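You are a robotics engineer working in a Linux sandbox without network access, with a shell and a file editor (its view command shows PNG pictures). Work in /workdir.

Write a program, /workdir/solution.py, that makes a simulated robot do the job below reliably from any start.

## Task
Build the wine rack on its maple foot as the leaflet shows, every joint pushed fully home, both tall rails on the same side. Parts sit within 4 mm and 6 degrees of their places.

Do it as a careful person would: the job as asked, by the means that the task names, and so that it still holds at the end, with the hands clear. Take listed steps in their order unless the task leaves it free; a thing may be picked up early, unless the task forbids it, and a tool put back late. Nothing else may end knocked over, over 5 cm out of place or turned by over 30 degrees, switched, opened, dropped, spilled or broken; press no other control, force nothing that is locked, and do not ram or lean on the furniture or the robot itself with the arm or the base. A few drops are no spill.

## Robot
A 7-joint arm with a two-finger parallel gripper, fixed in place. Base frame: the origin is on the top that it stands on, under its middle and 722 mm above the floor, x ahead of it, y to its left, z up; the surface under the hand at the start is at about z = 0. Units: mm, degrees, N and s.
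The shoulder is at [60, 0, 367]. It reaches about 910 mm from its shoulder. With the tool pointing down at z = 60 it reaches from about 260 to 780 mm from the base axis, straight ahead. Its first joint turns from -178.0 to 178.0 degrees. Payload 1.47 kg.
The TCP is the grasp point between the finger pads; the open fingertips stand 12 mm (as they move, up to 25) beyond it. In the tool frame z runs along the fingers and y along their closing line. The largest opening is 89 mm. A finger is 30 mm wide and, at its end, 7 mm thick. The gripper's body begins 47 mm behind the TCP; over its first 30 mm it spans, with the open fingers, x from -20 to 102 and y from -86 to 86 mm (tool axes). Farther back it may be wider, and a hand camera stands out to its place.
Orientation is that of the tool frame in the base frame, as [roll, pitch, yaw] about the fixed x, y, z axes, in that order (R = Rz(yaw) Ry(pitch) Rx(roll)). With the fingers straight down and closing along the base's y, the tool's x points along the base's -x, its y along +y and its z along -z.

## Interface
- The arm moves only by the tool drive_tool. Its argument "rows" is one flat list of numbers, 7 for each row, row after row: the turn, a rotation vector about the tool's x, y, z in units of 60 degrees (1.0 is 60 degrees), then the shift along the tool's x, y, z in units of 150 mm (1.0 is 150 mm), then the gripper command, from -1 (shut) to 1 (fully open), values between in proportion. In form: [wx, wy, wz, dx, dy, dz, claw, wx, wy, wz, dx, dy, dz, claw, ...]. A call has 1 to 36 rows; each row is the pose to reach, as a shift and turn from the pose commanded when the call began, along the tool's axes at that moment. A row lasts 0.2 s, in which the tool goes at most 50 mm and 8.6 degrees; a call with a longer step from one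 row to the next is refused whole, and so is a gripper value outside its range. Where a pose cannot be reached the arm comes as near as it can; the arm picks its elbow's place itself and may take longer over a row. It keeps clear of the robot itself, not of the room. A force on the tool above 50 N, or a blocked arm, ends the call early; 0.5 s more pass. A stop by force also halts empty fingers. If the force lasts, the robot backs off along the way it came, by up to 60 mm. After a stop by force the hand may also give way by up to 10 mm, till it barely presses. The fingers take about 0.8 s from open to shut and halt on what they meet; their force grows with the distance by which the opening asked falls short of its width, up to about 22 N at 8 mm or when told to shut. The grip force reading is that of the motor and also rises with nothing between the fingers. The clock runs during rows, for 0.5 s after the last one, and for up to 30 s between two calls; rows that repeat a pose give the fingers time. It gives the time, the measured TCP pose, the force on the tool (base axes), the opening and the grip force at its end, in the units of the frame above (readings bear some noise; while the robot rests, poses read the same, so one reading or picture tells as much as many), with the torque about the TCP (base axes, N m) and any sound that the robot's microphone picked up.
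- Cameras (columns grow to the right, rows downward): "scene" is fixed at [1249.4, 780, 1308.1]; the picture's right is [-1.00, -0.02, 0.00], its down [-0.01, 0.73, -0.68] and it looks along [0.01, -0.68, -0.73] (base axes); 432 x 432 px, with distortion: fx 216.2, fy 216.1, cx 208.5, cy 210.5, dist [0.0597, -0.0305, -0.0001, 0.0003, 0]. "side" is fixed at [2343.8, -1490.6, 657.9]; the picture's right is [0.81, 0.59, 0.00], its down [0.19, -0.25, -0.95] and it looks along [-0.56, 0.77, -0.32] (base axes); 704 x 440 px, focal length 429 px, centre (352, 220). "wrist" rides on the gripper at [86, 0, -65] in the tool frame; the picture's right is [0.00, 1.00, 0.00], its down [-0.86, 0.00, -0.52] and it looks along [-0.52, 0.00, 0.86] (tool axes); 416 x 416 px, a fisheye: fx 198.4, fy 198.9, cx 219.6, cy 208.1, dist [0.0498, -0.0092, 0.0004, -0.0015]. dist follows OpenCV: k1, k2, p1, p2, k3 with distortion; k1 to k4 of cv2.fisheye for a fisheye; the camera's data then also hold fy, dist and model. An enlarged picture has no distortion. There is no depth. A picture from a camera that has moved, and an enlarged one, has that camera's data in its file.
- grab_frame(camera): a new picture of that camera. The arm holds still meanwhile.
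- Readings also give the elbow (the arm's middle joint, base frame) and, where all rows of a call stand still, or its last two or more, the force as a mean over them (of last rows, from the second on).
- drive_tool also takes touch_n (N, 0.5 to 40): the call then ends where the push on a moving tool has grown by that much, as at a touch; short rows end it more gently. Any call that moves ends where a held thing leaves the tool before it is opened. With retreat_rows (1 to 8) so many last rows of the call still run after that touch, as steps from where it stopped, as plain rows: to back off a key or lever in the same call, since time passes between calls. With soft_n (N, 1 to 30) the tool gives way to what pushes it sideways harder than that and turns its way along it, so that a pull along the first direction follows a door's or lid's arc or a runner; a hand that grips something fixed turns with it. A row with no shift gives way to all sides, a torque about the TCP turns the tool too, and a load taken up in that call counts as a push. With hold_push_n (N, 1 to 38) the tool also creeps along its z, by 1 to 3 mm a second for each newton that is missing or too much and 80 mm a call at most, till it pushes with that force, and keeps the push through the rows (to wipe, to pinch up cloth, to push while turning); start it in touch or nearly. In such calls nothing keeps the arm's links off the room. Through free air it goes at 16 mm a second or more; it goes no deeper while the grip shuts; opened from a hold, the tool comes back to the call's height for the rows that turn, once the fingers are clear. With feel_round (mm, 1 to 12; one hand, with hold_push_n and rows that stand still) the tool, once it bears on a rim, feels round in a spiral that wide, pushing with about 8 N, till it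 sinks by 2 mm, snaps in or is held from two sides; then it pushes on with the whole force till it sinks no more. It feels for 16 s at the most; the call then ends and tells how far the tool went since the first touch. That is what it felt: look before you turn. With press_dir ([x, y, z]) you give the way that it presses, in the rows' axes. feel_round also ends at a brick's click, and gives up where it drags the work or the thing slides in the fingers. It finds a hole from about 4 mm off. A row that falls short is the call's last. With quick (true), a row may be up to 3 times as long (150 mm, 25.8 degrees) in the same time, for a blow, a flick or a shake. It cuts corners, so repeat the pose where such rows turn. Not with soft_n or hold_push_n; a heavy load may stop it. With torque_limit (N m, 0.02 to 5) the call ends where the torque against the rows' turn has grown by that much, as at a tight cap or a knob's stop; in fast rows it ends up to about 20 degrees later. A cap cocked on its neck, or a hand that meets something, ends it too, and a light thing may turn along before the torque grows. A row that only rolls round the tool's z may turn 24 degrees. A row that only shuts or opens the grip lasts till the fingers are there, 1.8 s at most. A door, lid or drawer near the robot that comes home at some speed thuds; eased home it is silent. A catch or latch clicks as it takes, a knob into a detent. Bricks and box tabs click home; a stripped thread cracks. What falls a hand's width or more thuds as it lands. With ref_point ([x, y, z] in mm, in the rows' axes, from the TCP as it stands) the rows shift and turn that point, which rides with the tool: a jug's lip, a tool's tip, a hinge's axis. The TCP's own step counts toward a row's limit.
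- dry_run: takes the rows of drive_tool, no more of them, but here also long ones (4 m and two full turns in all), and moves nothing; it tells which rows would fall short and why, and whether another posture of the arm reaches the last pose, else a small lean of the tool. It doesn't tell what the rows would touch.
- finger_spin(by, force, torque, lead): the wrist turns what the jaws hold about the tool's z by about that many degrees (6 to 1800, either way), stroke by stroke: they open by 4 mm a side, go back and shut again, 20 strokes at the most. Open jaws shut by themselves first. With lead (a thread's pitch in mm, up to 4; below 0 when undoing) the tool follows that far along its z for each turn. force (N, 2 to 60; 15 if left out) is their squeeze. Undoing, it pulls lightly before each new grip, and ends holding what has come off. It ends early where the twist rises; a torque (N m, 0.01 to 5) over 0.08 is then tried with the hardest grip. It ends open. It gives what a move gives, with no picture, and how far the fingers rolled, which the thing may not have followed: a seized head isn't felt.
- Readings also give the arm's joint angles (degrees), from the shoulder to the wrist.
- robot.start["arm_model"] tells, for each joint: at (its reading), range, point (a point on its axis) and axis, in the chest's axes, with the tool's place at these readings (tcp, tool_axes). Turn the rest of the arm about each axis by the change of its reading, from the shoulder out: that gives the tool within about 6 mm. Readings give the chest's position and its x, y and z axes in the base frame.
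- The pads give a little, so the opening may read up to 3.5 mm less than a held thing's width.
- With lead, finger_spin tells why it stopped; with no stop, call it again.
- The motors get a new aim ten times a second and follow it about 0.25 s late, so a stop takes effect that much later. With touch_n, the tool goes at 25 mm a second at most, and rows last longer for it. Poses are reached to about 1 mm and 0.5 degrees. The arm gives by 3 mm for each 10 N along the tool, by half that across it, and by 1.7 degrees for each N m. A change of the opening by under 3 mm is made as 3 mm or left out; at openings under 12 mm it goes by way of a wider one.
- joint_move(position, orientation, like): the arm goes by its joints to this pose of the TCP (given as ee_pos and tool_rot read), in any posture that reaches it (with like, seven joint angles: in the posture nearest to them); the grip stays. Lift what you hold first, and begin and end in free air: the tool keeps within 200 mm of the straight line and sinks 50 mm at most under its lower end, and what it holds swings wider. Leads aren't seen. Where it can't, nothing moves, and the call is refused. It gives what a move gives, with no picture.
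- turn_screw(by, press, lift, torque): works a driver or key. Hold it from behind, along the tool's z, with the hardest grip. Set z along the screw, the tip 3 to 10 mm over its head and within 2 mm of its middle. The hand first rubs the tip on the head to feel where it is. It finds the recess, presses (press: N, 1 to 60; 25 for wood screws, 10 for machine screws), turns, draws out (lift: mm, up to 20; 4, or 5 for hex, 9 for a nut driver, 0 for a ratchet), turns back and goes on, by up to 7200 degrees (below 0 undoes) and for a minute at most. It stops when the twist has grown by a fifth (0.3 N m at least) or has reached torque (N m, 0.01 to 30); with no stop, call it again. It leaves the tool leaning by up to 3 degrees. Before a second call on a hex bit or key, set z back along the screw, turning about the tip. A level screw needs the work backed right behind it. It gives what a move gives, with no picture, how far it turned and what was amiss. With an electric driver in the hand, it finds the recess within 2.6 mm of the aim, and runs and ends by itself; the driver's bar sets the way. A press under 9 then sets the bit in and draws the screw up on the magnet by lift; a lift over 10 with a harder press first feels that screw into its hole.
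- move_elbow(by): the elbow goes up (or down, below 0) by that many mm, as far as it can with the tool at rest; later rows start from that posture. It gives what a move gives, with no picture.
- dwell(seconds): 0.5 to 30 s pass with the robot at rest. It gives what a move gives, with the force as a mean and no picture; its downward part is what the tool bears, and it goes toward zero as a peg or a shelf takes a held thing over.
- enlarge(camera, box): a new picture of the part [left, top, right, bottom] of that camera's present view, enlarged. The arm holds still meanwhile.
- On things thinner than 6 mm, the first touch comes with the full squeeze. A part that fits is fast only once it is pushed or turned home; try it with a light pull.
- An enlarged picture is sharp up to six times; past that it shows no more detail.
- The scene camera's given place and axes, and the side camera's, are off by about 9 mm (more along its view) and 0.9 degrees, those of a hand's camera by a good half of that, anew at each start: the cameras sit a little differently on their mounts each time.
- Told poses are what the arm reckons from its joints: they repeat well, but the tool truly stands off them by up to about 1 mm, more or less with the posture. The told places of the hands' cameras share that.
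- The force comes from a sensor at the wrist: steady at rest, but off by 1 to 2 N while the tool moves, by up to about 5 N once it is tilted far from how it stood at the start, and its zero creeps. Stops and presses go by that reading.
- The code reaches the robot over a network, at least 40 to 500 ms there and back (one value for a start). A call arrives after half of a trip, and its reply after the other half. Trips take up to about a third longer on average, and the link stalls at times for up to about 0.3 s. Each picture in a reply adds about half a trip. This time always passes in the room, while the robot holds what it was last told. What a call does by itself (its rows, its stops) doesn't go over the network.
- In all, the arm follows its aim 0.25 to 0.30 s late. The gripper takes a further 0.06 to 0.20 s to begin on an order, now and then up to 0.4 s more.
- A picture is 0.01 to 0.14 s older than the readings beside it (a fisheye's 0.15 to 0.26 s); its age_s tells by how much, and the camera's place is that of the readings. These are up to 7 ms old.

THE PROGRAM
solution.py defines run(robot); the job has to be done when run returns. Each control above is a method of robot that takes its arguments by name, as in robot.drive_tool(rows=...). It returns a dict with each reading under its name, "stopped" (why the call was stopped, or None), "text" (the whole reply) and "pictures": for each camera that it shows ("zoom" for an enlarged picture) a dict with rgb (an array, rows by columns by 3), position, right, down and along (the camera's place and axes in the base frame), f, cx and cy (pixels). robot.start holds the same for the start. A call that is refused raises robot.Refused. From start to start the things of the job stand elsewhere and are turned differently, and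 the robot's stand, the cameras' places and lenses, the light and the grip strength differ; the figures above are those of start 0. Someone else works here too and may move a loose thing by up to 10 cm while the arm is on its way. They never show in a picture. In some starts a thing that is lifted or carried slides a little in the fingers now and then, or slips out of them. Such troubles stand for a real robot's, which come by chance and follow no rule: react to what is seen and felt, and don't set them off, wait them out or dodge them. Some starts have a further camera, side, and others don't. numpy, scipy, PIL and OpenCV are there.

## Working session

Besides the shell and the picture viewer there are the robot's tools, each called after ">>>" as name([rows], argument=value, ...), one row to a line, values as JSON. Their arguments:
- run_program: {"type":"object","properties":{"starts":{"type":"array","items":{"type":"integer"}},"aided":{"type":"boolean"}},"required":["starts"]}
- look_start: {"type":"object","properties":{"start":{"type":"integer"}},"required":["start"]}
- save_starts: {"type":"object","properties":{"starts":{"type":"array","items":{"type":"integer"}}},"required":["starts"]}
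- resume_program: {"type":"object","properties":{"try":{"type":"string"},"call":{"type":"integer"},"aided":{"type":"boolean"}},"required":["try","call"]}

Start 0 reads:
time: 0.0
ee_pos: [63.6, -386.2, 349.1]
tool_rot: [-180.0, 0.0, 179.9]
ft_force: [0.0, 0.0, 0.0]
moment: [0.0, 0.0, 0.0]
grip_width: 88.8
finger_force: 0.0
joint angles: [-140.8, -24.7, 44.9, 129.9, 18.4, 69.2, 74.7]
elbow: [152.0, 27.2, 649.0]
chest position: [-0.1, -0.1, 367.0]
chest axes: [[1.0, -0.0004, 0.0], [0.0004, 1.0, 0.0], [0.0, 0.0, 1.0]]
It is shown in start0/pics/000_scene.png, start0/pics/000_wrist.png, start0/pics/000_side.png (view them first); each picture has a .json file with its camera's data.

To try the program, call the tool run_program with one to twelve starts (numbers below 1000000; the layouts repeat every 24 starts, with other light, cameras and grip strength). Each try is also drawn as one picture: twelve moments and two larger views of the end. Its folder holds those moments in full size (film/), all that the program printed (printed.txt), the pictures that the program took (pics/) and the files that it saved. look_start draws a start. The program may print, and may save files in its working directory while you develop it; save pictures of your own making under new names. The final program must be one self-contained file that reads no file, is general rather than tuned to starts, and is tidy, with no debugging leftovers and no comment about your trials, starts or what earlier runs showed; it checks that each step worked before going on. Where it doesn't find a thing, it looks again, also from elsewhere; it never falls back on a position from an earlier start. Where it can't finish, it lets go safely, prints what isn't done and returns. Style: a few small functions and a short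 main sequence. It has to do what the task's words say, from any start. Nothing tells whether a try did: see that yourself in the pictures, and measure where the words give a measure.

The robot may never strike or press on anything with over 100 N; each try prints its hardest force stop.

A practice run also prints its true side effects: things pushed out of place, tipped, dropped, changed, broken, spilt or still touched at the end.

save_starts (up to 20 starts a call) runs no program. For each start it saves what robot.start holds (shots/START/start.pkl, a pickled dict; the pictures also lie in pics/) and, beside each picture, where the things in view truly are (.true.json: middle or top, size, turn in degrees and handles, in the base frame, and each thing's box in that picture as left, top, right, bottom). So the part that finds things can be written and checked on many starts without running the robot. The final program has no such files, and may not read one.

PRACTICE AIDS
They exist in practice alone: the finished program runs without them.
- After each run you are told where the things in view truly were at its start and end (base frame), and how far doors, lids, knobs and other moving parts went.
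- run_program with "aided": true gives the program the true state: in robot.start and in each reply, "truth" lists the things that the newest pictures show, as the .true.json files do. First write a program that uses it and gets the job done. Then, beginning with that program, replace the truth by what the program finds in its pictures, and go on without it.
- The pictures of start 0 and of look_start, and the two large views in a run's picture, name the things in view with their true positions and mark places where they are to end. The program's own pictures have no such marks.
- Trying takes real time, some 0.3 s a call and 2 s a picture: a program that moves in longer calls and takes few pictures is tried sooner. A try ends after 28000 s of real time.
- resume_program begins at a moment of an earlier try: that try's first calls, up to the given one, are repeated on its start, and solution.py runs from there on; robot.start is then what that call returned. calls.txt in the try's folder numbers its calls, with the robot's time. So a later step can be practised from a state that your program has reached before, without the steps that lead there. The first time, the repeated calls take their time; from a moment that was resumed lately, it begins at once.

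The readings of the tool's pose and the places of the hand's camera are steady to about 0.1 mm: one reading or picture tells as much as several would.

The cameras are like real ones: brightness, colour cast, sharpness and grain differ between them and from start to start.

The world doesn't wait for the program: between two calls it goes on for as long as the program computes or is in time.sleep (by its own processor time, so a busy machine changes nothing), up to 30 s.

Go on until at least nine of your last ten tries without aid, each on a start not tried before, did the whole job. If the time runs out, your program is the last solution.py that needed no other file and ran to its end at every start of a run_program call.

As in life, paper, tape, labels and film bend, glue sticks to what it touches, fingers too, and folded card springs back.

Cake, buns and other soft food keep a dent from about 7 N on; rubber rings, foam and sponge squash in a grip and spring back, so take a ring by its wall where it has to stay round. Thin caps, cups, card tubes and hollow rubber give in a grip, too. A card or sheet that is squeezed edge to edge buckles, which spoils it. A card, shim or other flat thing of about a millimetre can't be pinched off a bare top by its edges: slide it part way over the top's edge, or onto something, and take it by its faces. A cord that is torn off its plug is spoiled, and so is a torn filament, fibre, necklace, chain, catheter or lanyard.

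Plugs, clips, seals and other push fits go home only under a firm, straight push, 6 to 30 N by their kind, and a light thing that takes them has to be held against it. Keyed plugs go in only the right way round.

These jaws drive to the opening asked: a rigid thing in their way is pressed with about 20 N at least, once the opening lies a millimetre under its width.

```bash
cd /workdir; ls -laR . | head -50; cat start0/pics/*.json; nproc; free -g; python3 -c "import sys, numpy, scipy, cv2, PIL; print(sys.version, numpy.__version__, scipy.__version__, cv2.__version__)"
```

```text
.:
total 16
drwxr-xr-x  4 agent agent 4096 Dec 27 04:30 .
drwxr-xr-x 22 root  root  4096 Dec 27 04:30 ..
drwxr-xr-x  2 agent agent 4096 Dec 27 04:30 pics
drwxr-xr-x  3 agent agent 4096 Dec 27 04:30 start0

./pics:
total 8
drwxr-xr-x 2 agent agent 4096 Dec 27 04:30 .
drwxr-xr-x 4 agent agent 4096 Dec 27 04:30 ..

./start0:
total 12
drwxr-xr-x 3 agent agent 4096 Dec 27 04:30 .
drwxr-xr-x 4 agent agent 4096 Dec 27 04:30 ..
drwxr-xr-x 2 agent agent 4096 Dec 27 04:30 pics

./start0/pics:
total 1020
drwxr-xr-x 2 agent agent   4096 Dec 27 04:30 .
drwxr-xr-x 3 agent agent   4096 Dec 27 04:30 ..
-rw-r--r-- 1 agent agent    277 Jan  1  1970 000_scene.json
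-rw-r--r-- 1 agent agent 258912 Jan  1  1970 000_scene.png
-rw-r--r-- 1 agent agent    195 Jan  1  1970 000_side.json
-rw-r--r-- 1 agent agent 511993 Jan  1  1970 000_side.png
-rw-r--r-- 1 agent agent    267 Jan  1  1970 000_wrist.json
-rw-r--r-- 1 agent agent 246620 Jan  1  1970 000_wrist.png
{"position": [1249.4, 780.0, 1308.1], "right": [-0.9998, -0.0194, 0.0], "down": [-0.0142, 0.7332, -0.6798], "along": [0.0132, -0.6797, -0.7334], "f": 216.2, "cx": 208.5, "cy": 210.5, "fy": 216.1, "dist": [0.0597, -0.0305, -0.0001, 0.0003, 0], "model": "radial", "age_s": 0.105}{"position": [2343.8, -1490.6, 657.9], "right": [0.8074, 0.59, 0.0], "down": [0.1862, -0.2548, -0.9489], "along": [-0.5599, 0.7661, -0.3156], "f": 428.6, "cx": 352.0, "cy": 220.0, "age_s": 0.106}{"position": [-23.1, -387.1, 413.0], "right": [0.0022, 1.0, 0.0017], "down": [0.8553, -0.0029, 0.518], "along": [0.518, 0.0004, -0.8553], "f": 198.4, "cx": 219.6, "cy": 208.1, "fy": 198.9, "dist": [0.0498, -0.0092, 0.0004, -0.0015], "model": "fisheye", "age_s": 0.23}2
               total        used        free      shared  buff/cache   available
Mem:               3           0           3           0           0           3
Swap:              0           0           0
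3.13.15 (main, Aug  5 2026, 12:25:43) [GCC 15.3.0] 2.3.5 1.16.1 4.12.0
```

View /workdir/start0/pics/000_scene.png

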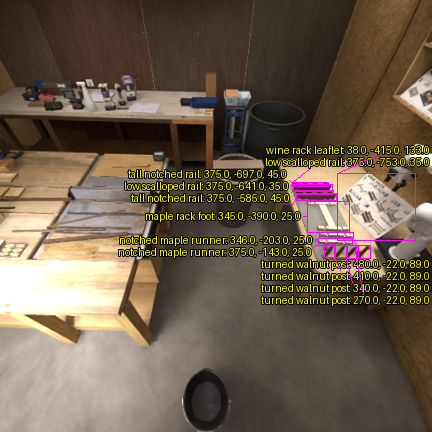

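View /workdir/start0/pics/000_wrist.png

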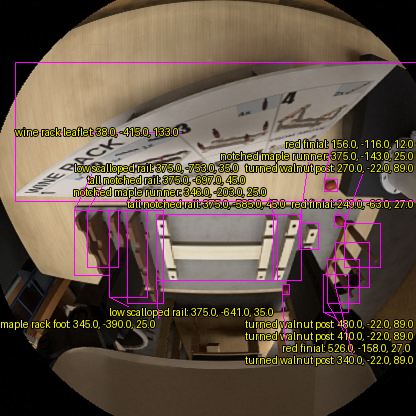

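View /workdir/start0/pics/000_side.png

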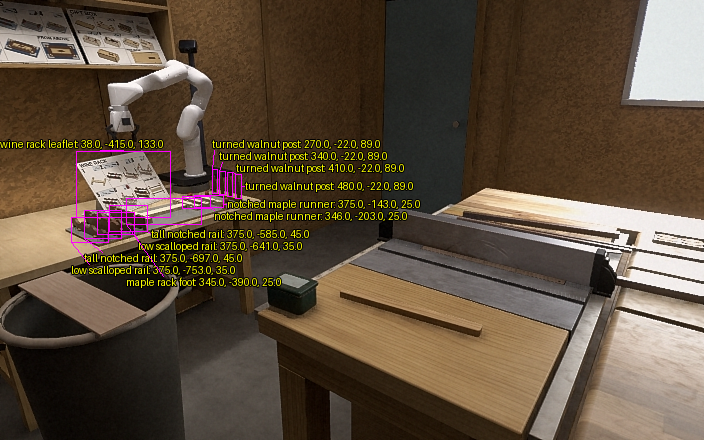

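>>> save_starts(starts=[0,1,2,3,4,5,6,7,8,9,10,11])

```text
shots/0: start.pkl, pics/000_scene.true.json, pics/000_wrist.true.json, pics/000_side.true.json
shots/1: start.pkl, pics/000_scene.true.json, pics/000_wrist.true.json, pics/000_side.true.json
shots/2: start.pkl, pics/000_scene.true.json, pics/000_wrist.true.json, pics/000_side.true.json
shots/3: start.pkl, pics/000_scene.true.json, pics/000_wrist.true.json, pics/000_side.true.json
shots/4: start.pkl, pics/000_scene.true.json, pics/000_wrist.true.json, pics/000_side.true.json
shots/5: start.pkl, pics/000_scene.true.json, pics/000_wrist.true.json, pics/000_side.true.json
shots/6: start.pkl, pics/000_scene.true.json, pics/000_wrist.true.json, pics/000_side.true.json
shots/7: start.pkl, pics/000_scene.true.json, pics/000_wrist.true.json, pics/000_side.true.json
shots/8: start.pkl, pics/000_scene.true.json, pics/000_wrist.true.json, pics/000_side.true.json
shots/9: start.pkl, pics/000_scene.true.json, pics/000_wrist.true.json, pics/000_side.true.json
shots/10: start.pkl, pics/000_scene.true.json, pics/000_wrist.true.json, pics/000_side.true.json
shots/11: start.pkl, pics/000_scene.true.json, pics/000_wrist.true.json, pics/000_side.true.json
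```

>>> look_start(start=1)

```text
time: 0.0
ee_pos: [458.5, -63.0, 299.2]
tool_rot: [-180.0, 0.0, -179.9]
ft_force: [0.0, 0.0, 0.0]
moment: [0.0, 0.0, 0.0]
grip_width: 88.8
finger_force: 0.1
joint angles: [-97.1, -53.1, 70.8, 129.1, 50.1, 80.0, 130.9]
elbow: [137.1, 216.0, 557.0]
chest position: [-0.1, -0.2, 367.0]
chest axes: [[1.0, 0.0002, 0.0], [-0.0002, 1.0, 0.0], [0.0, 0.0, 1.0]]
pictures: runs/002_start1/pics/000_scene.png, runs/002_start1/pics/000_wrist.png, runs/002_start1/pics/000_side.png
```

```bash
cd /workdir; cat shots/0/pics/000_wrist.true.json; echo; cat shots/0/pics/000_scene.true.json; echo; ls shots/0/pics; python3 -c "
import pickle
d=pickle.load(open('shots/0/start.pkl','rb'))
for k,v in d.items():
    if k=='pictures':
        for c,p in v.items(): print(c,{a:(b if a!='rgb' else b.shape) for a,b in p.items()})
    else: print(k,v)
"
```

```text
{"time_s": 0.0, "things": [{"name": "tall notched rail", "centre": [375.0, -585.0, 45.0], "size": [306.0, 12.0, 66.0], "yaw": 180.0, "tilt": 0, "foot_top_z": [12.0, 78.0], "box": [127, 210, 163, 303]}, {"name": "low scalloped rail", "centre": [375.0, -641.0, 35.0], "size": [306.0, 12.0, 46.0], "yaw": 180.0, "tilt": 0, "foot_top_z": [12.0, 58.0], "box": [109, 210, 147, 297]}, {"name": "notched maple runner", "centre": [346.0, -203.0, 25.0], "size": [24.0, 220.0, 26.0], "yaw": -91.0, "tilt": 0, "foot_top_z": [12.0, 38.0], "box": [273, 214, 301, 280]}, {"name": "tall notched rail", "centre": [375.0, -697.0, 45.0], "size": [306.0, 12.0, 66.0], "yaw": 180.0, "tilt": 0, "foot_top_z": [12.0, 78.0], "box": [87, 210, 118, 267]}, {"name": "low scalloped rail", "centre": [375.0, -753.0, 35.0], "size": [306.0, 12.0, 46.0], "yaw": 180.0, "tilt": 0, "foot_top_z": [12.0, 58.0], "box": [74, 210, 109, 275]}, {"name": "notched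 maple runner", "centre": [375.0, -143.0, 25.0], "size": [24.0, 220.0, 26.0], "yaw": 90.0, "tilt": 0, "foot_top_z": [12.0, 38.0], "box": [299, 223, 318, 249]}, {"name": "turned walnut post", "centre": [480.0, -22.0, 89.0], "size": [23.0, 23.0, 150.0], "yaw": 90.0, "tilt": 0, "foot_top_z": [14.0, 164.0], "box": [323, 274, 348, 312]}, {"name": "red finial", "centre": [249.0, -63.0, 27.0], "size": [24.0, 24.0, 30.0], "yaw": 15.0, "tilt": 0, "foot_top_z": [12.0, 42.0], "box": [334, 215, 345, 226]}, {"name": "turned walnut post", "centre": [410.0, -22.0, 89.0], "size": [23.0, 23.0, 150.0], "yaw": 90.0, "tilt": 0, "foot_top_z": [14.0, 164.0], "box": [327, 259, 359, 303]}, {"name": "red finial", "centre": [526.0, -158.0, 27.0], "size": [24.0, 24.0, 30.0], "yaw": -174.0, "tilt": 0, "foot_top_z": [12.0, 42.0], "box": [282, 284, 289, 294]}, {"name": "turned walnut post", "centre": [340.0, -22.0, 89.0], "size": [23.0, 23.0, 150.0], "yaw": 90.0, "tilt": 0, "foot_top_z": [14.0, 164.0], "box": [335, 242, 369, 287]}, {"name": "turned walnut post", "centre": [270.0, -22.0, 89.0], "size": [23.0, 23.0, 150.0], "yaw": 90.0, "tilt": 0, "foot_top_z": [14.0, 164.0], "box": [344, 223, 380, 267]}, {"name": "red finial", "centre": [156.0, -116.0, 12.0], "size": [24.0, 24.0, 30.0], "yaw": 25.0, "tilt": 90, "foot_top_z": [-3.0, 26.0], "box": [324, 179, 337, 191]}, {"name": "wine rack leaflet", "centre": [38.0, -415.0, 133.0], "size": [420.0, 193.0, 265.0], "yaw": 107.0, "tilt": 0, "foot_top_z": [0.0, 265.0], "box": [15, 62, 425, 201]}, {"name": "maple rack foot", "centre": [345.0, -390.0, 25.0], "size": [284.0, 220.0, 26.0], "yaw": 90.0, "tilt": 0, "foot_top_z": [12.0, 38.0], "box": [156, 214, 277, 280]}]}
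{"time_s": 0.0, "things": [{"name": "tall notched rail", "centre": [375.0, -585.0, 45.0], "size": [306.0, 12.0, 66.0], "yaw": 180.0, "tilt": 0, "foot_top_z": [12.0, 78.0], "box": [296, 193, 336, 200]}, {"name": "low scalloped rail", "centre": [375.0, -641.0, 35.0], "size": [306.0, 12.0, 46.0], "yaw": 180.0, "tilt": 0, "foot_top_z": [12.0, 58.0], "box": [295, 190, 333, 194]}, {"name": "notched maple runner", "centre": [346.0, -203.0, 25.0], "size": [24.0, 220.0, 26.0], "yaw": -91.0, "tilt": 0, "foot_top_z": [12.0, 38.0], "box": [319, 232, 353, 238]}, {"name": "tall notched rail", "centre": [375.0, -697.0, 45.0], "size": [306.0, 12.0, 66.0], "yaw": 180.0, "tilt": 0, "foot_top_z": [12.0, 78.0], "box": [293, 184, 332, 191]}, {"name": "low scalloped rail", "centre": [375.0, -753.0, 35.0], "size": [306.0, 12.0, 46.0], "yaw": 180.0, "tilt": 0, "foot_top_z": [12.0, 58.0], "box": [292, 182, 328, 186]}, {"name": "notched maple runner", "centre": [375.0, -143.0, 25.0], "size": [24.0, 220.0, 26.0], "yaw": 90.0, "tilt": 0, "foot_top_z": [12.0, 38.0], "box": [318, 238, 352, 245]}, {"name": "turned walnut post", "centre": [480.0, -22.0, 89.0], "size": [23.0, 23.0, 150.0], "yaw": 90.0, "tilt": 0, "foot_top_z": [14.0, 164.0], "box": [324, 244, 335, 257]}, {"name": "red finial", "centre": [249.0, -63.0, 27.0], "size": [24.0, 24.0, 30.0], "yaw": 15.0, "tilt": 0, "foot_top_z": [12.0, 42.0]}, {"name": "turned walnut post", "centre": [410.0, -22.0, 89.0], "size": [23.0, 23.0, 150.0], "yaw": 90.0, "tilt": 0, "foot_top_z": [14.0, 164.0], "box": [334, 245, 347, 257]}, {"name": "red finial", "centre": [526.0, -158.0, 27.0], "size": [24.0, 24.0, 30.0], "yaw": -174.0, "tilt": 0, "foot_top_z": [12.0, 42.0]}, {"name": "turned walnut post", "centre": [340.0, -22.0, 89.0], "size": [23.0, 23.0, 150.0],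 "yaw": 90.0, "tilt": 0, "foot_top_z": [14.0, 164.0], "box": [346, 245, 358, 258]}, {"name": "turned walnut post", "centre": [270.0, -22.0, 89.0], "size": [23.0, 23.0, 150.0], "yaw": 90.0, "tilt": 0, "foot_top_z": [14.0, 164.0], "box": [356, 245, 370, 258]}, {"name": "red finial", "centre": [156.0, -116.0, 12.0], "size": [24.0, 24.0, 30.0], "yaw": 25.0, "tilt": 90, "foot_top_z": [-3.0, 26.0]}, {"name": "wine rack leaflet", "centre": [38.0, -415.0, 133.0], "size": [420.0, 193.0, 265.0], "yaw": 107.0, "tilt": 0, "foot_top_z": [0.0, 265.0], "box": [337, 173, 415, 240]}, {"name": "maple rack foot", "centre": [345.0, -390.0, 25.0], "size": [284.0, 220.0, 26.0], "yaw": 90.0, "tilt": 0, "foot_top_z": [12.0, 38.0], "box": [307, 201, 349, 232]}]}
000_scene.json
000_scene.png
000_scene.true.json
000_side.json
000_side.png
000_side.true.json
000_wrist.json
000_wrist.png
000_wrist.true.json
stopped None
text time: 0.0
ee_pos: [63.6, -386.2, 349.1]
tool_rot: [-180.0, 0.0, 179.9]
ft_force: [0.0, 0.0, 0.0]
moment: [0.0, 0.0, 0.0]
grip_width: 88.8
finger_force: 0.0
joint angles: [-140.8, -24.7, 44.9, 129.9, 18.4, 69.2, 74.7]
elbow: [152.0, 27.2, 649.0]
chest position: [-0.1, -0.1, 367.0]
chest axes: [[1.0, -0.0004, 0.0], [0.0004, 1.0, 0.0], [0.0, 0.0, 1.0]]
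time 0.0
ee_pos [63.6, -386.2, 349.1]
tool_rot [-180.0, 0.0, 179.9]
ft_force [0.0, 0.0, 0.0]
moment [0.0, 0.0, 0.0]
grip_width 88.8
finger_force 0.0
joint angles [-140.8, -24.7, 44.9, 129.9, 18.4, 69.2, 74.7]
elbow [152.0, 27.2, 649.0]
chest position [-0.1, -0.1, 367.0]
chest axes [[1.0, -0.0004, 0.0], [0.0004, 1.0, 0.0], [0.0, 0.0, 1.0]]
scene {'position': array([1249.4,  780. , 1308.1]), 'right': array([-0.9998, -0.0194,  0.    ]), 'down': array([-0.0142,  0.7332, -0.6798]), 'along': array([ 0.0132, -0.6797, -0.7334]), 'f': 216.2, 'cx': 208.5, 'cy': 210.5, 'fy': 216.1, 'dist': array([ 0.0597, -0.0305, -0.0001,  0.0003,  0.    ]), 'model': 'radial', 'age_s': 0.105, 'rgb': (432, 432, 3)}
wrist {'position': array([ -23.1, -387.1,  413. ]), 'right': array([0.0022, 1.    , 0.0017]), 'down': array([ 0.8553, -0.0029,  0.518 ]), 'along': array([ 5.180e-01,  4.000e-04, -8.553e-01]), 'f': 198.4, 'cx': 219.6, 'cy': 208.1, 'fy': 198.9, 'dist': array([ 0.0498, -0.0092,  0.0004, -0.0015]), 'model': 'fisheye', 'age_s': 0.23, 'rgb': (416, 416, 3)}
side {'position': array([ 2343.8, -1490.6,   657.9]), 'right': array([0.8074, 0.59  , 0.    ]), 'down': array([ 0.1862, -0.2548, -0.9489]), 'along': array([-0.5599,  0.7661, -0.3156]), 'f': 428.6, 'cx': 352.0, 'cy': 220.0, 'age_s': 0.106, 'rgb': (440, 704, 3)}
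arm_model {'at': [-140.8, -24.73, 44.91, 129.88, 18.41, 69.21, 74.68], 'range': [[-175.0, 175.0], [-116.0, 118.0], [-175.0, 175.0], [-3.0, 181.0], [-175.0, 175.0], [-95.0, 178.0], [-175.0, 175.0]], 'point': [[60.0, 0.0, 0.0], [60.0, 0.0, 0.0], [155.0, 77.5, 266.2], [152.2, 27.4, 281.7], [84.0, -313.0, 228.8], [84.0, -313.0, 228.8], [63.9, -386.3, 131.8]], 'axis': [[0.0, 0.0, 1.0], [0.6321, -0.7749, 0.0], [0.3241, 0.2644, 0.9083], [0.9446, -0.1434, -0.2953], [-0.2478, -0.9014, -0.3551], [0.9642, -0.2651, -0.0001], [0.0, 0.0002, -1.0]], 'slides': [False, False, False, False, False, False, False], 'tcp': [63.9, -386.2, -18.0], 'tool_axes': [[-1.0, 0.0008, 0.0], [0.0008, 1.0, 0.0002], [0.0, 0.0002, -1.0]]}
```

View /workdir/runs/002_start1/pics/000_wrist.png

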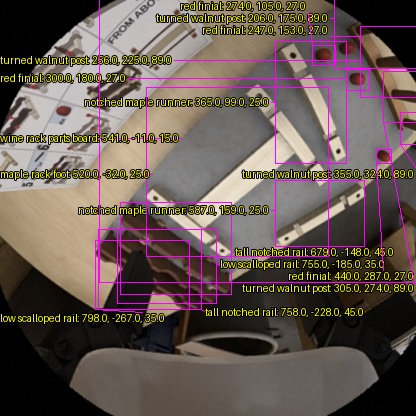

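View /workdir/runs/002_start1/pics/000_scene.png

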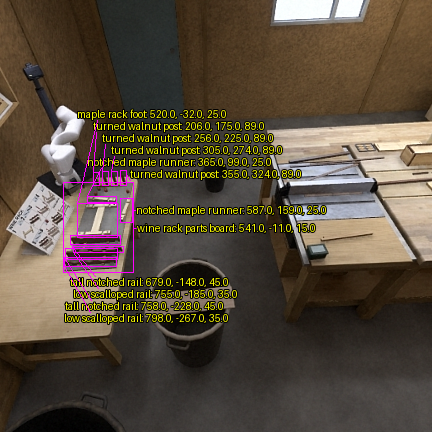

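```bash
cd /workdir; cat > /tmp/lst.py <<'E'
import json,sys,pickle,glob
for s in sys.argv[1:]:
    d=pickle.load(open(f'shots/{s}/start.pkl','rb'))
    print('== start',s,d['ee_pos'],d['tool_rot'],d['joint angles'],list(d['pictures']), d['pictures']['scene']['position'])
    seen={}
    for f in glob.glob(f'shots/{s}/pics/*.true.json'):
        for t in json.load(open(f))['things']:
            seen[(t['name'],tuple(t['centre']))]=t
    for k in sorted(seen):
        t=seen[k]; print('  ',t['name'],t['centre'],t['size'],t['yaw'],t['tilt'],t['foot_top_z'],{a:b for a,b in t.items() if a not in('name','centre','size','yaw','tilt','foot_top_z','box')})
E
python3 /tmp/lst.py 0 1 2 3 4 5
python3 - <<'E'
import cv2,numpy as np
ims=[cv2.imread(f'/workdir/shots/{s}/pics/000_wrist.png') for s in range(12)]
cv2.imwrite('/tmp/m.png',np.vstack([np.hstack(ims[i*4:i*4+4]) for i in range(3)]))
ims=[cv2.imread(f'/workdir/shots/{s}/pics/000_scene.png') for s in range(12)]
print([i.shape for i in ims])
cv2.imwrite('/tmp/m2.png',np.vstack([np.hstack(ims[i*4:i*4+4]) for i in range(3)]))
E
```

```text
== start 0 [63.6, -386.2, 349.1] [-180.0, 0.0, 179.9] [-140.8, -24.7, 44.9, 129.9, 18.4, 69.2, 74.7] ['scene', 'wrist', 'side'] [1249.4  780.  1308.1]
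   low scalloped rail [375.0, -753.0, 35.0] [306.0, 12.0, 46.0] 180.0 0 [12.0, 58.0] {}
   low scalloped rail [375.0, -641.0, 35.0] [306.0, 12.0, 46.0] 180.0 0 [12.0, 58.0] {}
   maple rack foot [345.0, -390.0, 25.0] [284.0, 220.0, 26.0] 90.0 0 [12.0, 38.0] {}
   notched maple runner [346.0, -203.0, 25.0] [24.0, 220.0, 26.0] -91.0 0 [12.0, 38.0] {}
   notched maple runner [375.0, -143.0, 25.0] [24.0, 220.0, 26.0] 90.0 0 [12.0, 38.0] {}
   red finial [156.0, -116.0, 12.0] [24.0, 24.0, 30.0] 25.0 90 [-3.0, 26.0] {}
   red finial [249.0, -63.0, 27.0] [24.0, 24.0, 30.0] 15.0 0 [12.0, 42.0] {}
   red finial [526.0, -158.0, 27.0] [24.0, 24.0, 30.0] -174.0 0 [12.0, 42.0] {}
   tall notched rail [375.0, -697.0, 45.0] [306.0, 12.0, 66.0] 180.0 0 [12.0, 78.0] {}
   tall notched rail [375.0, -585.0, 45.0] [306.0, 12.0, 66.0] 180.0 0 [12.0, 78.0] {}
   turned walnut post [270.0, -22.0, 89.0] [23.0, 23.0, 150.0] 90.0 0 [14.0, 164.0] {}
   turned walnut post [340.0, -22.0, 89.0] [23.0, 23.0, 150.0] 90.0 0 [14.0, 164.0] {}
   turned walnut post [410.0, -22.0, 89.0] [23.0, 23.0, 150.0] 90.0 0 [14.0, 164.0] {}
   turned walnut post [480.0, -22.0, 89.0] [23.0, 23.0, 150.0] 90.0 0 [14.0, 164.0] {}
   wine rack leaflet [38.0, -415.0, 133.0] [420.0, 193.0, 265.0] 107.0 0 [0.0, 265.0] {}
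== start 1 [458.5, -63.0, 299.2] [-180.0, 0.0, -179.9] [-97.1, -53.1, 70.8, 129.1, 50.1, 80.0, 130.9] ['scene', 'wrist', 'side'] [2049.2 -486.7 1596.2]
   low scalloped rail [755.0, -185.0, 35.0] [306.0, 12.0, 46.0] -135.0 0 [12.0, 58.0] {}
   low scalloped rail [798.0, -267.0, 35.0] [306.0, 12.0, 46.0] -135.0 0 [12.0, 58.0] {}
   maple rack foot [520.0, -32.0, 25.0] [284.0, 220.0, 26.0] 135.0 0 [12.0, 38.0] {}
   notched maple runner [365.0, 99.0, 25.0] [24.0, 220.0, 26.0] 125.0 0 [12.0, 38.0] {}
   notched maple runner [587.0, 159.0, 25.0] [24.0, 220.0, 26.0] -143.0 0 [12.0, 38.0] {}
   red finial [247.0, 153.0, 27.0] [24.0, 24.0, 30.0] 56.0 0 [12.0, 42.0] {}
   red finial [274.0, 105.0, 27.0] [24.0, 24.0, 30.0] 53.0 0 [12.0, 42.0] {}
   red finial [300.0, 180.0, 27.0] [24.0, 24.0, 30.0] 135.0 0 [12.0, 42.0] {}
   red finial [440.0, 287.0, 27.0] [24.0, 24.0, 30.0] 121.0 0 [12.0, 42.0] {}
   tall notched rail [679.0, -148.0, 45.0] [306.0, 12.0, 66.0] -135.0 0 [12.0, 78.0] {}
   tall notched rail [758.0, -228.0, 45.0] [306.0, 12.0, 66.0] -135.0 0 [12.0, 78.0] {}
   turned walnut post [206.0, 175.0, 89.0] [23.0, 23.0, 150.0] 135.0 0 [14.0, 164.0] {}
   turned walnut post [256.0, 225.0, 89.0] [23.0, 23.0, 150.0] 135.0 0 [14.0, 164.0] {}
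   turned walnut post [305.0, 274.0, 89.0] [23.0, 23.0, 150.0] 135.0 0 [14.0, 164.0] {}
   turned walnut post [355.0, 324.0, 89.0] [23.0, 23.0, 150.0] 135.0 0 [14.0, 164.0] {}
   wine rack parts board [541.0, -11.0, 15.0] [800.0, 320.0, 30.0] 135.0 0 [0.0, 30.0] {}
== start 2 [406.3, -230.2, 310.5] [-180.0, 0.0, 179.7] [-47.8, -9.4, 13.5, 129.6, 2.6, 59.5, 144.5] ['scene', 'wrist', 'side'] [ 941.7  727.9 1328.7]
   low scalloped rail [375.0, -753.0, 35.0] [306.0, 12.0, 46.0] 180.0 0 [12.0, 58.0] {}
   low scalloped rail [375.0, -641.0, 35.0] [306.0, 12.0, 46.0] 180.0 0 [12.0, 58.0] {}
   maple rack foot [345.0, -390.0, 25.0] [284.0, 220.0, 26.0] 90.0 0 [12.0, 38.0] {}
   notched maple runner [375.0, -200.0, 25.0] [24.0, 220.0, 26.0] 90.0 0 [12.0, 38.0] {}
   notched maple runner [375.0, -143.0, 25.0] [24.0, 220.0, 26.0] 90.0 0 [12.0, 38.0] {}
   red finial [239.0, -179.0, 27.0] [24.0, 24.0, 30.0] 2.0 0 [12.0, 42.0] {}
   red finial [281.0, 22.0, 15.0] [24.0, 24.0, 30.0] -147.0 0 [0.0, 30.0] {}
   red finial [386.0, -71.0, 27.0] [24.0, 24.0, 30.0] 140.0 0 [12.0, 42.0] {}
   red finial [522.0, -10.0, 27.0] [24.0, 24.0, 30.0] -174.0 0 [12.0, 42.0] {}
   tall notched rail [375.0, -697.0, 45.0] [306.0, 12.0, 66.0] 180.0 0 [12.0, 78.0] {}
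   tall notched rail [375.0, -585.0, 45.0] [306.0, 12.0, 66.0] 180.0 0 [12.0, 78.0] {}
   turned walnut post [270.0, -22.0, 89.0] [23.0, 23.0, 150.0] 90.0 0 [14.0, 164.0] {}
   turned walnut post [340.0, -22.0, 89.0] [23.0, 23.0, 150.0] 90.0 0 [14.0, 164.0] {}
   turned walnut post [410.0, -22.0, 89.0] [23.0, 23.0, 150.0] 90.0 0 [14.0, 164.0] {}
   turned walnut post [480.0, -22.0, 89.0] [23.0, 23.0, 150.0] 90.0 0 [14.0, 164.0] {}
   wine rack parts board [375.0, -390.0, 15.0] [800.0, 320.0, 30.0] 90.0 0 [0.0, 30.0] {}
== start 3 [451.5, 100.4, 331.8] [180.0, 0.0, -179.9] [93.0, -38.1, -65.5, 127.1, -35.7, 74.3, -136.0] ['scene', 'wrist', 'side'] [ 578.4 1483.5 1433. ]
   low scalloped rail [718.0, -188.0, 35.0] [306.0, 12.0, 46.0] -135.0 0 [12.0, 58.0] {}
   low scalloped rail [798.0, -267.0, 35.0] [306.0, 12.0, 46.0] -135.0 0 [12.0, 58.0] {}
   maple rack foot [520.0, -32.0, 25.0] [284.0, 220.0, 26.0] 135.0 0 [12.0, 38.0] {}
   notched maple runner [366.0, 164.0, 25.0] [24.0, 220.0, 26.0] 135.0 0 [12.0, 38.0] {}
   notched maple runner [588.0, 147.0, 25.0] [24.0, 220.0, 26.0] -145.0 0 [12.0, 38.0] {}
   red finial [259.0, 155.0, 27.0] [24.0, 24.0, 30.0] -8.0 0 [12.0, 42.0] {}
   red finial [269.0, 53.0, 27.0] [24.0, 24.0, 30.0] 178.0 0 [12.0, 42.0] {}
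   red finial [376.0, 369.0, 27.0] [24.0, 24.0, 30.0] 160.0 0 [12.0, 42.0] {}
   red finial [474.0, 184.0, 27.0] [24.0, 24.0, 30.0] 138.0 0 [12.0, 42.0] {}
   tall notched rail [679.0, -148.0, 45.0] [306.0, 12.0, 66.0] -135.0 0 [12.0, 78.0] {}
   tall notched rail [758.0, -228.0, 45.0] [306.0, 12.0, 66.0] -135.0 0 [12.0, 78.0] {}
   turned walnut post [206.0, 175.0, 89.0] [23.0, 23.0, 150.0] 135.0 0 [14.0, 164.0] {}
   turned walnut post [256.0, 225.0, 89.0] [23.0, 23.0, 150.0] 135.0 0 [14.0, 164.0] {}
   turned walnut post [305.0, 274.0, 89.0] [23.0, 23.0, 150.0] 135.0 0 [14.0, 164.0] {}
   turned walnut post [355.0, 324.0, 89.0] [23.0, 23.0, 150.0] 135.0 0 [14.0, 164.0] {}
   wine rack parts board [541.0, -11.0, 15.0] [800.0, 320.0, 30.0] 135.0 0 [0.0, 30.0] {}
== start 4 [461.3, 36.8, 291.1] [-180.0, 0.0, 180.0] [84.4, -36.2, -70.1, 131.8, -37.1, 67.1, -145.1] ['scene', 'wrist', 'side'] [  940.7 -1695.2  1118.8]
   low scalloped rail [375.0, -753.0, 35.0] [306.0, 12.0, 46.0] 180.0 0 [12.0, 58.0] {}
   low scalloped rail [375.0, -641.0, 35.0] [306.0, 12.0, 46.0] 180.0 0 [12.0, 58.0] {}
   notched maple runner [375.0, -200.0, 25.0] [24.0, 220.0, 26.0] 90.0 0 [12.0, 38.0] {}
   notched maple runner [375.0, -143.0, 25.0] [24.0, 220.0, 26.0] 90.0 0 [12.0, 38.0] {}
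   red finial [220.0, -142.0, 27.0] [24.0, 24.0, 30.0] 41.0 0 [12.0, 42.0] {}
   red finial [496.0, -352.0, 27.0] [24.0, 24.0, 30.0] -47.0 0 [12.0, 42.0] {}
   red finial [518.0, -171.0, 27.0] [24.0, 24.0, 30.0] -25.0 0 [12.0, 42.0] {}
   red finial [547.0, -11.0, 15.0] [24.0, 24.0, 30.0] 22.0 0 [0.0, 30.0] {}
   tall notched rail [375.0, -697.0, 45.0] [306.0, 12.0, 66.0] 180.0 0 [12.0, 78.0] {}
   tall notched rail [375.0, -585.0, 45.0] [306.0, 12.0, 66.0] 180.0 0 [12.0, 78.0] {}
   turned walnut post [270.0, -22.0, 89.0] [23.0, 23.0, 150.0] 90.0 0 [14.0, 164.0] {}
   turned walnut post [340.0, -22.0, 89.0] [23.0, 23.0, 150.0] 90.0 0 [14.0, 164.0] {}
   turned walnut post [410.0, -22.0, 89.0] [23.0, 23.0, 150.0] 90.0 0 [14.0, 164.0] {}
   turned walnut post [480.0, -22.0, 89.0] [23.0, 23.0, 150.0] 90.0 0 [14.0, 164.0] {}
== start 5 [448.6, 290.2, 342.3] [180.0, 0.0, 180.0] [30.0, 2.3, 6.9, 111.7, -0.3, 66.0, -143.0] ['scene', 'wrist', 'side'] [1516.  -658.3 1063.7]
   low scalloped rail [648.0, -117.0, 35.0] [306.0, 12.0, 46.0] -135.0 0 [12.0, 58.0] {}
   low scalloped rail [727.0, -197.0, 35.0] [306.0, 12.0, 46.0] -135.0 0 [12.0, 58.0] {}
   maple rack foot [449.0, 39.0, 25.0] [284.0, 220.0, 26.0] 135.0 0 [12.0, 38.0] {}
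   notched maple runner [296.0, 235.0, 25.0] [24.0, 220.0, 26.0] 135.0 0 [12.0, 38.0] {}
   notched maple runner [336.0, 195.0, 25.0] [24.0, 220.0, 26.0] 135.0 0 [12.0, 38.0] {}
   red finial [313.0, 430.0, 27.0] [24.0, 24.0, 30.0] -68.0 0 [12.0, 42.0] {}
   red finial [419.0, 337.0, 27.0] [24.0, 24.0, 30.0] 86.0 0 [12.0, 42.0] {}
   red finial [457.0, 255.0, 27.0] [24.0, 24.0, 30.0] -15.0 0 [12.0, 42.0] {}
   red finial [505.0, 226.0, 27.0] [24.0, 24.0, 30.0] 180.0 0 [12.0, 42.0] {}
   tall notched rail [608.0, -78.0, 45.0] [306.0, 12.0, 66.0] -135.0 0 [12.0, 78.0] {}
   tall notched rail [687.0, -157.0, 45.0] [306.0, 12.0, 66.0] -135.0 0 [12.0, 78.0] {}
   turned walnut post [136.0, 246.0, 89.0] [23.0, 23.0, 150.0] 135.0 0 [14.0, 164.0] {}
   turned walnut post [185.0, 296.0, 89.0] [23.0, 23.0, 150.0] 135.0 0 [14.0, 164.0] {}
   turned walnut post [235.0, 345.0, 89.0] [23.0, 23.0, 150.0] 135.0 0 [14.0, 164.0] {}
   turned walnut post [284.0, 395.0, 89.0] [23.0, 23.0, 150.0] 135.0 0 [14.0, 164.0] {}
   wine rack parts board [470.0, 60.0, 15.0] [800.0, 320.0, 30.0] 135.0 0 [0.0, 30.0] {}
[(432, 432, 3), (432, 432, 3), (432, 432, 3), (432, 432, 3), (432, 432, 3), (432, 432, 3), (432, 432, 3), (432, 432, 3), (432, 432, 3), (432, 432, 3), (432, 432, 3), (432, 432, 3)]
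```

View /tmp/m.png

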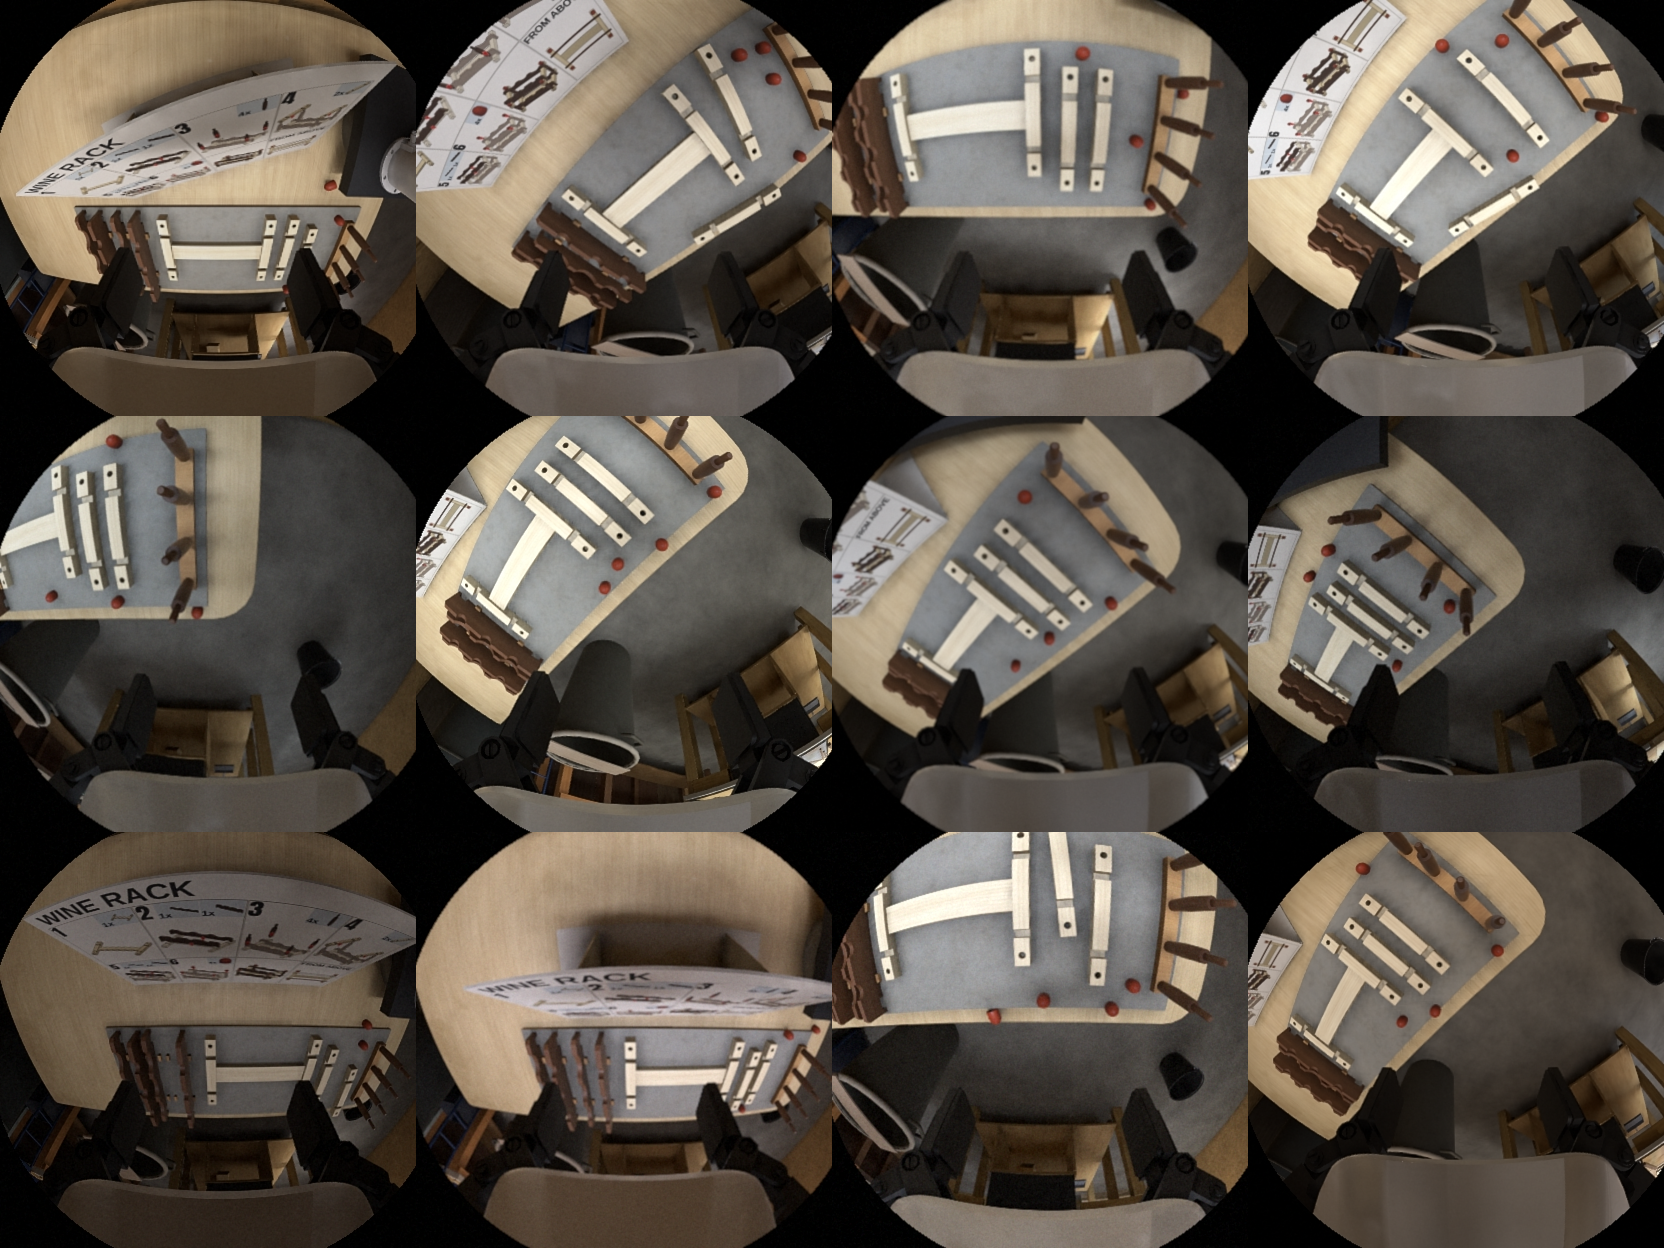

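View /tmp/m2.png

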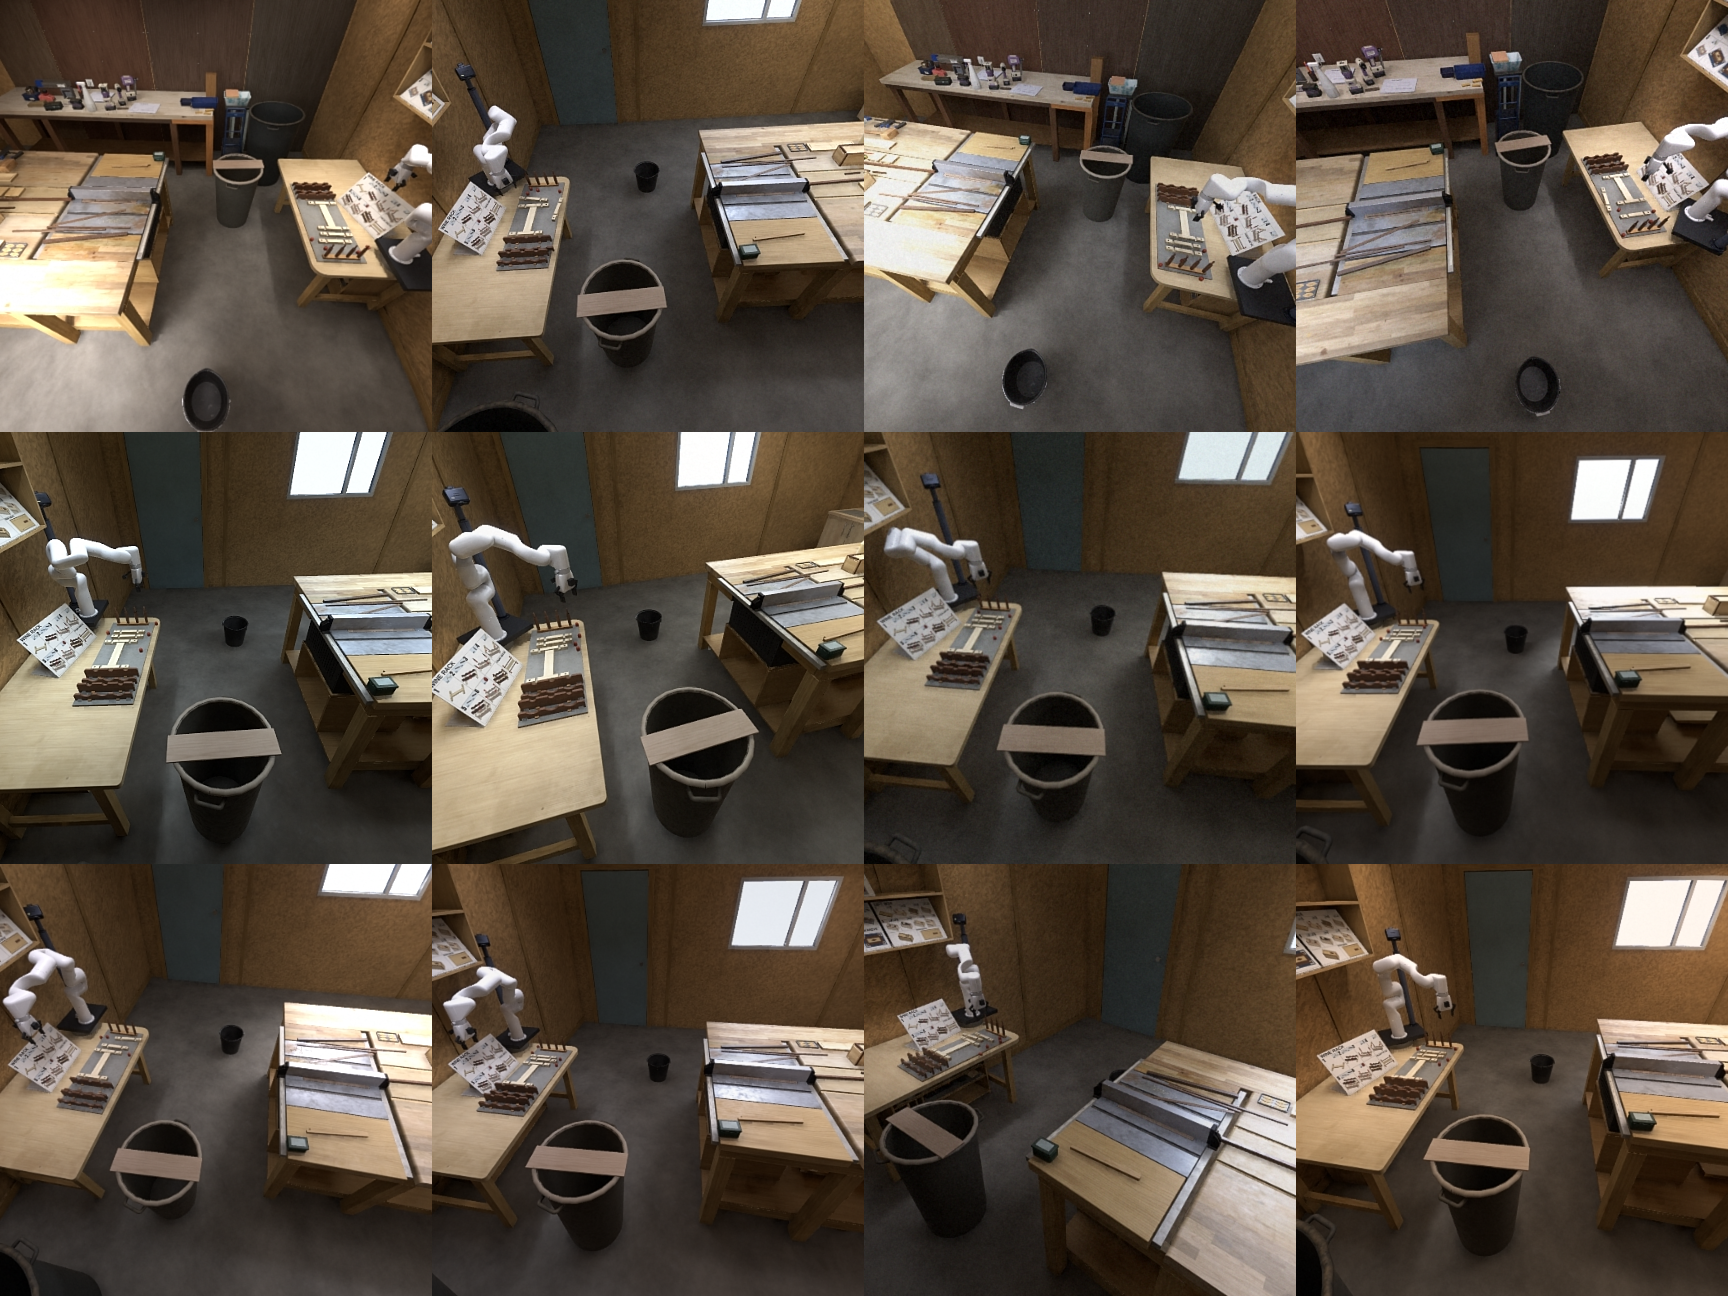

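>>> save_starts(starts=[12,13,14,15,16,17,18,19,20,21,22,23])

```text
shots/12: start.pkl, pics/000_scene.true.json, pics/000_wrist.true.json, pics/000_side.true.json
shots/13: start.pkl, pics/000_scene.true.json, pics/000_wrist.true.json, pics/000_side.true.json
shots/14: start.pkl, pics/000_scene.true.json, pics/000_wrist.true.json, pics/000_side.true.json
shots/15: start.pkl, pics/000_scene.true.json, pics/000_wrist.true.json, pics/000_side.true.json
shots/16: start.pkl, pics/000_scene.true.json, pics/000_wrist.true.json, pics/000_side.true.json
shots/17: start.pkl, pics/000_scene.true.json, pics/000_wrist.true.json, pics/000_side.true.json
shots/18: start.pkl, pics/000_scene.true.json, pics/000_wrist.true.json, pics/000_side.true.json
shots/19: start.pkl, pics/000_scene.true.json, pics/000_wrist.true.json, pics/000_side.true.json
shots/20: start.pkl, pics/000_scene.true.json, pics/000_wrist.true.json, pics/000_side.true.json
shots/21: start.pkl, pics/000_scene.true.json, pics/000_wrist.true.json, pics/000_side.true.json
shots/22: start.pkl, pics/000_scene.true.json, pics/000_wrist.true.json, pics/000_side.true.json
shots/23: start.pkl, pics/000_scene.true.json, pics/000_wrist.true.json, pics/000_side.true.json
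```

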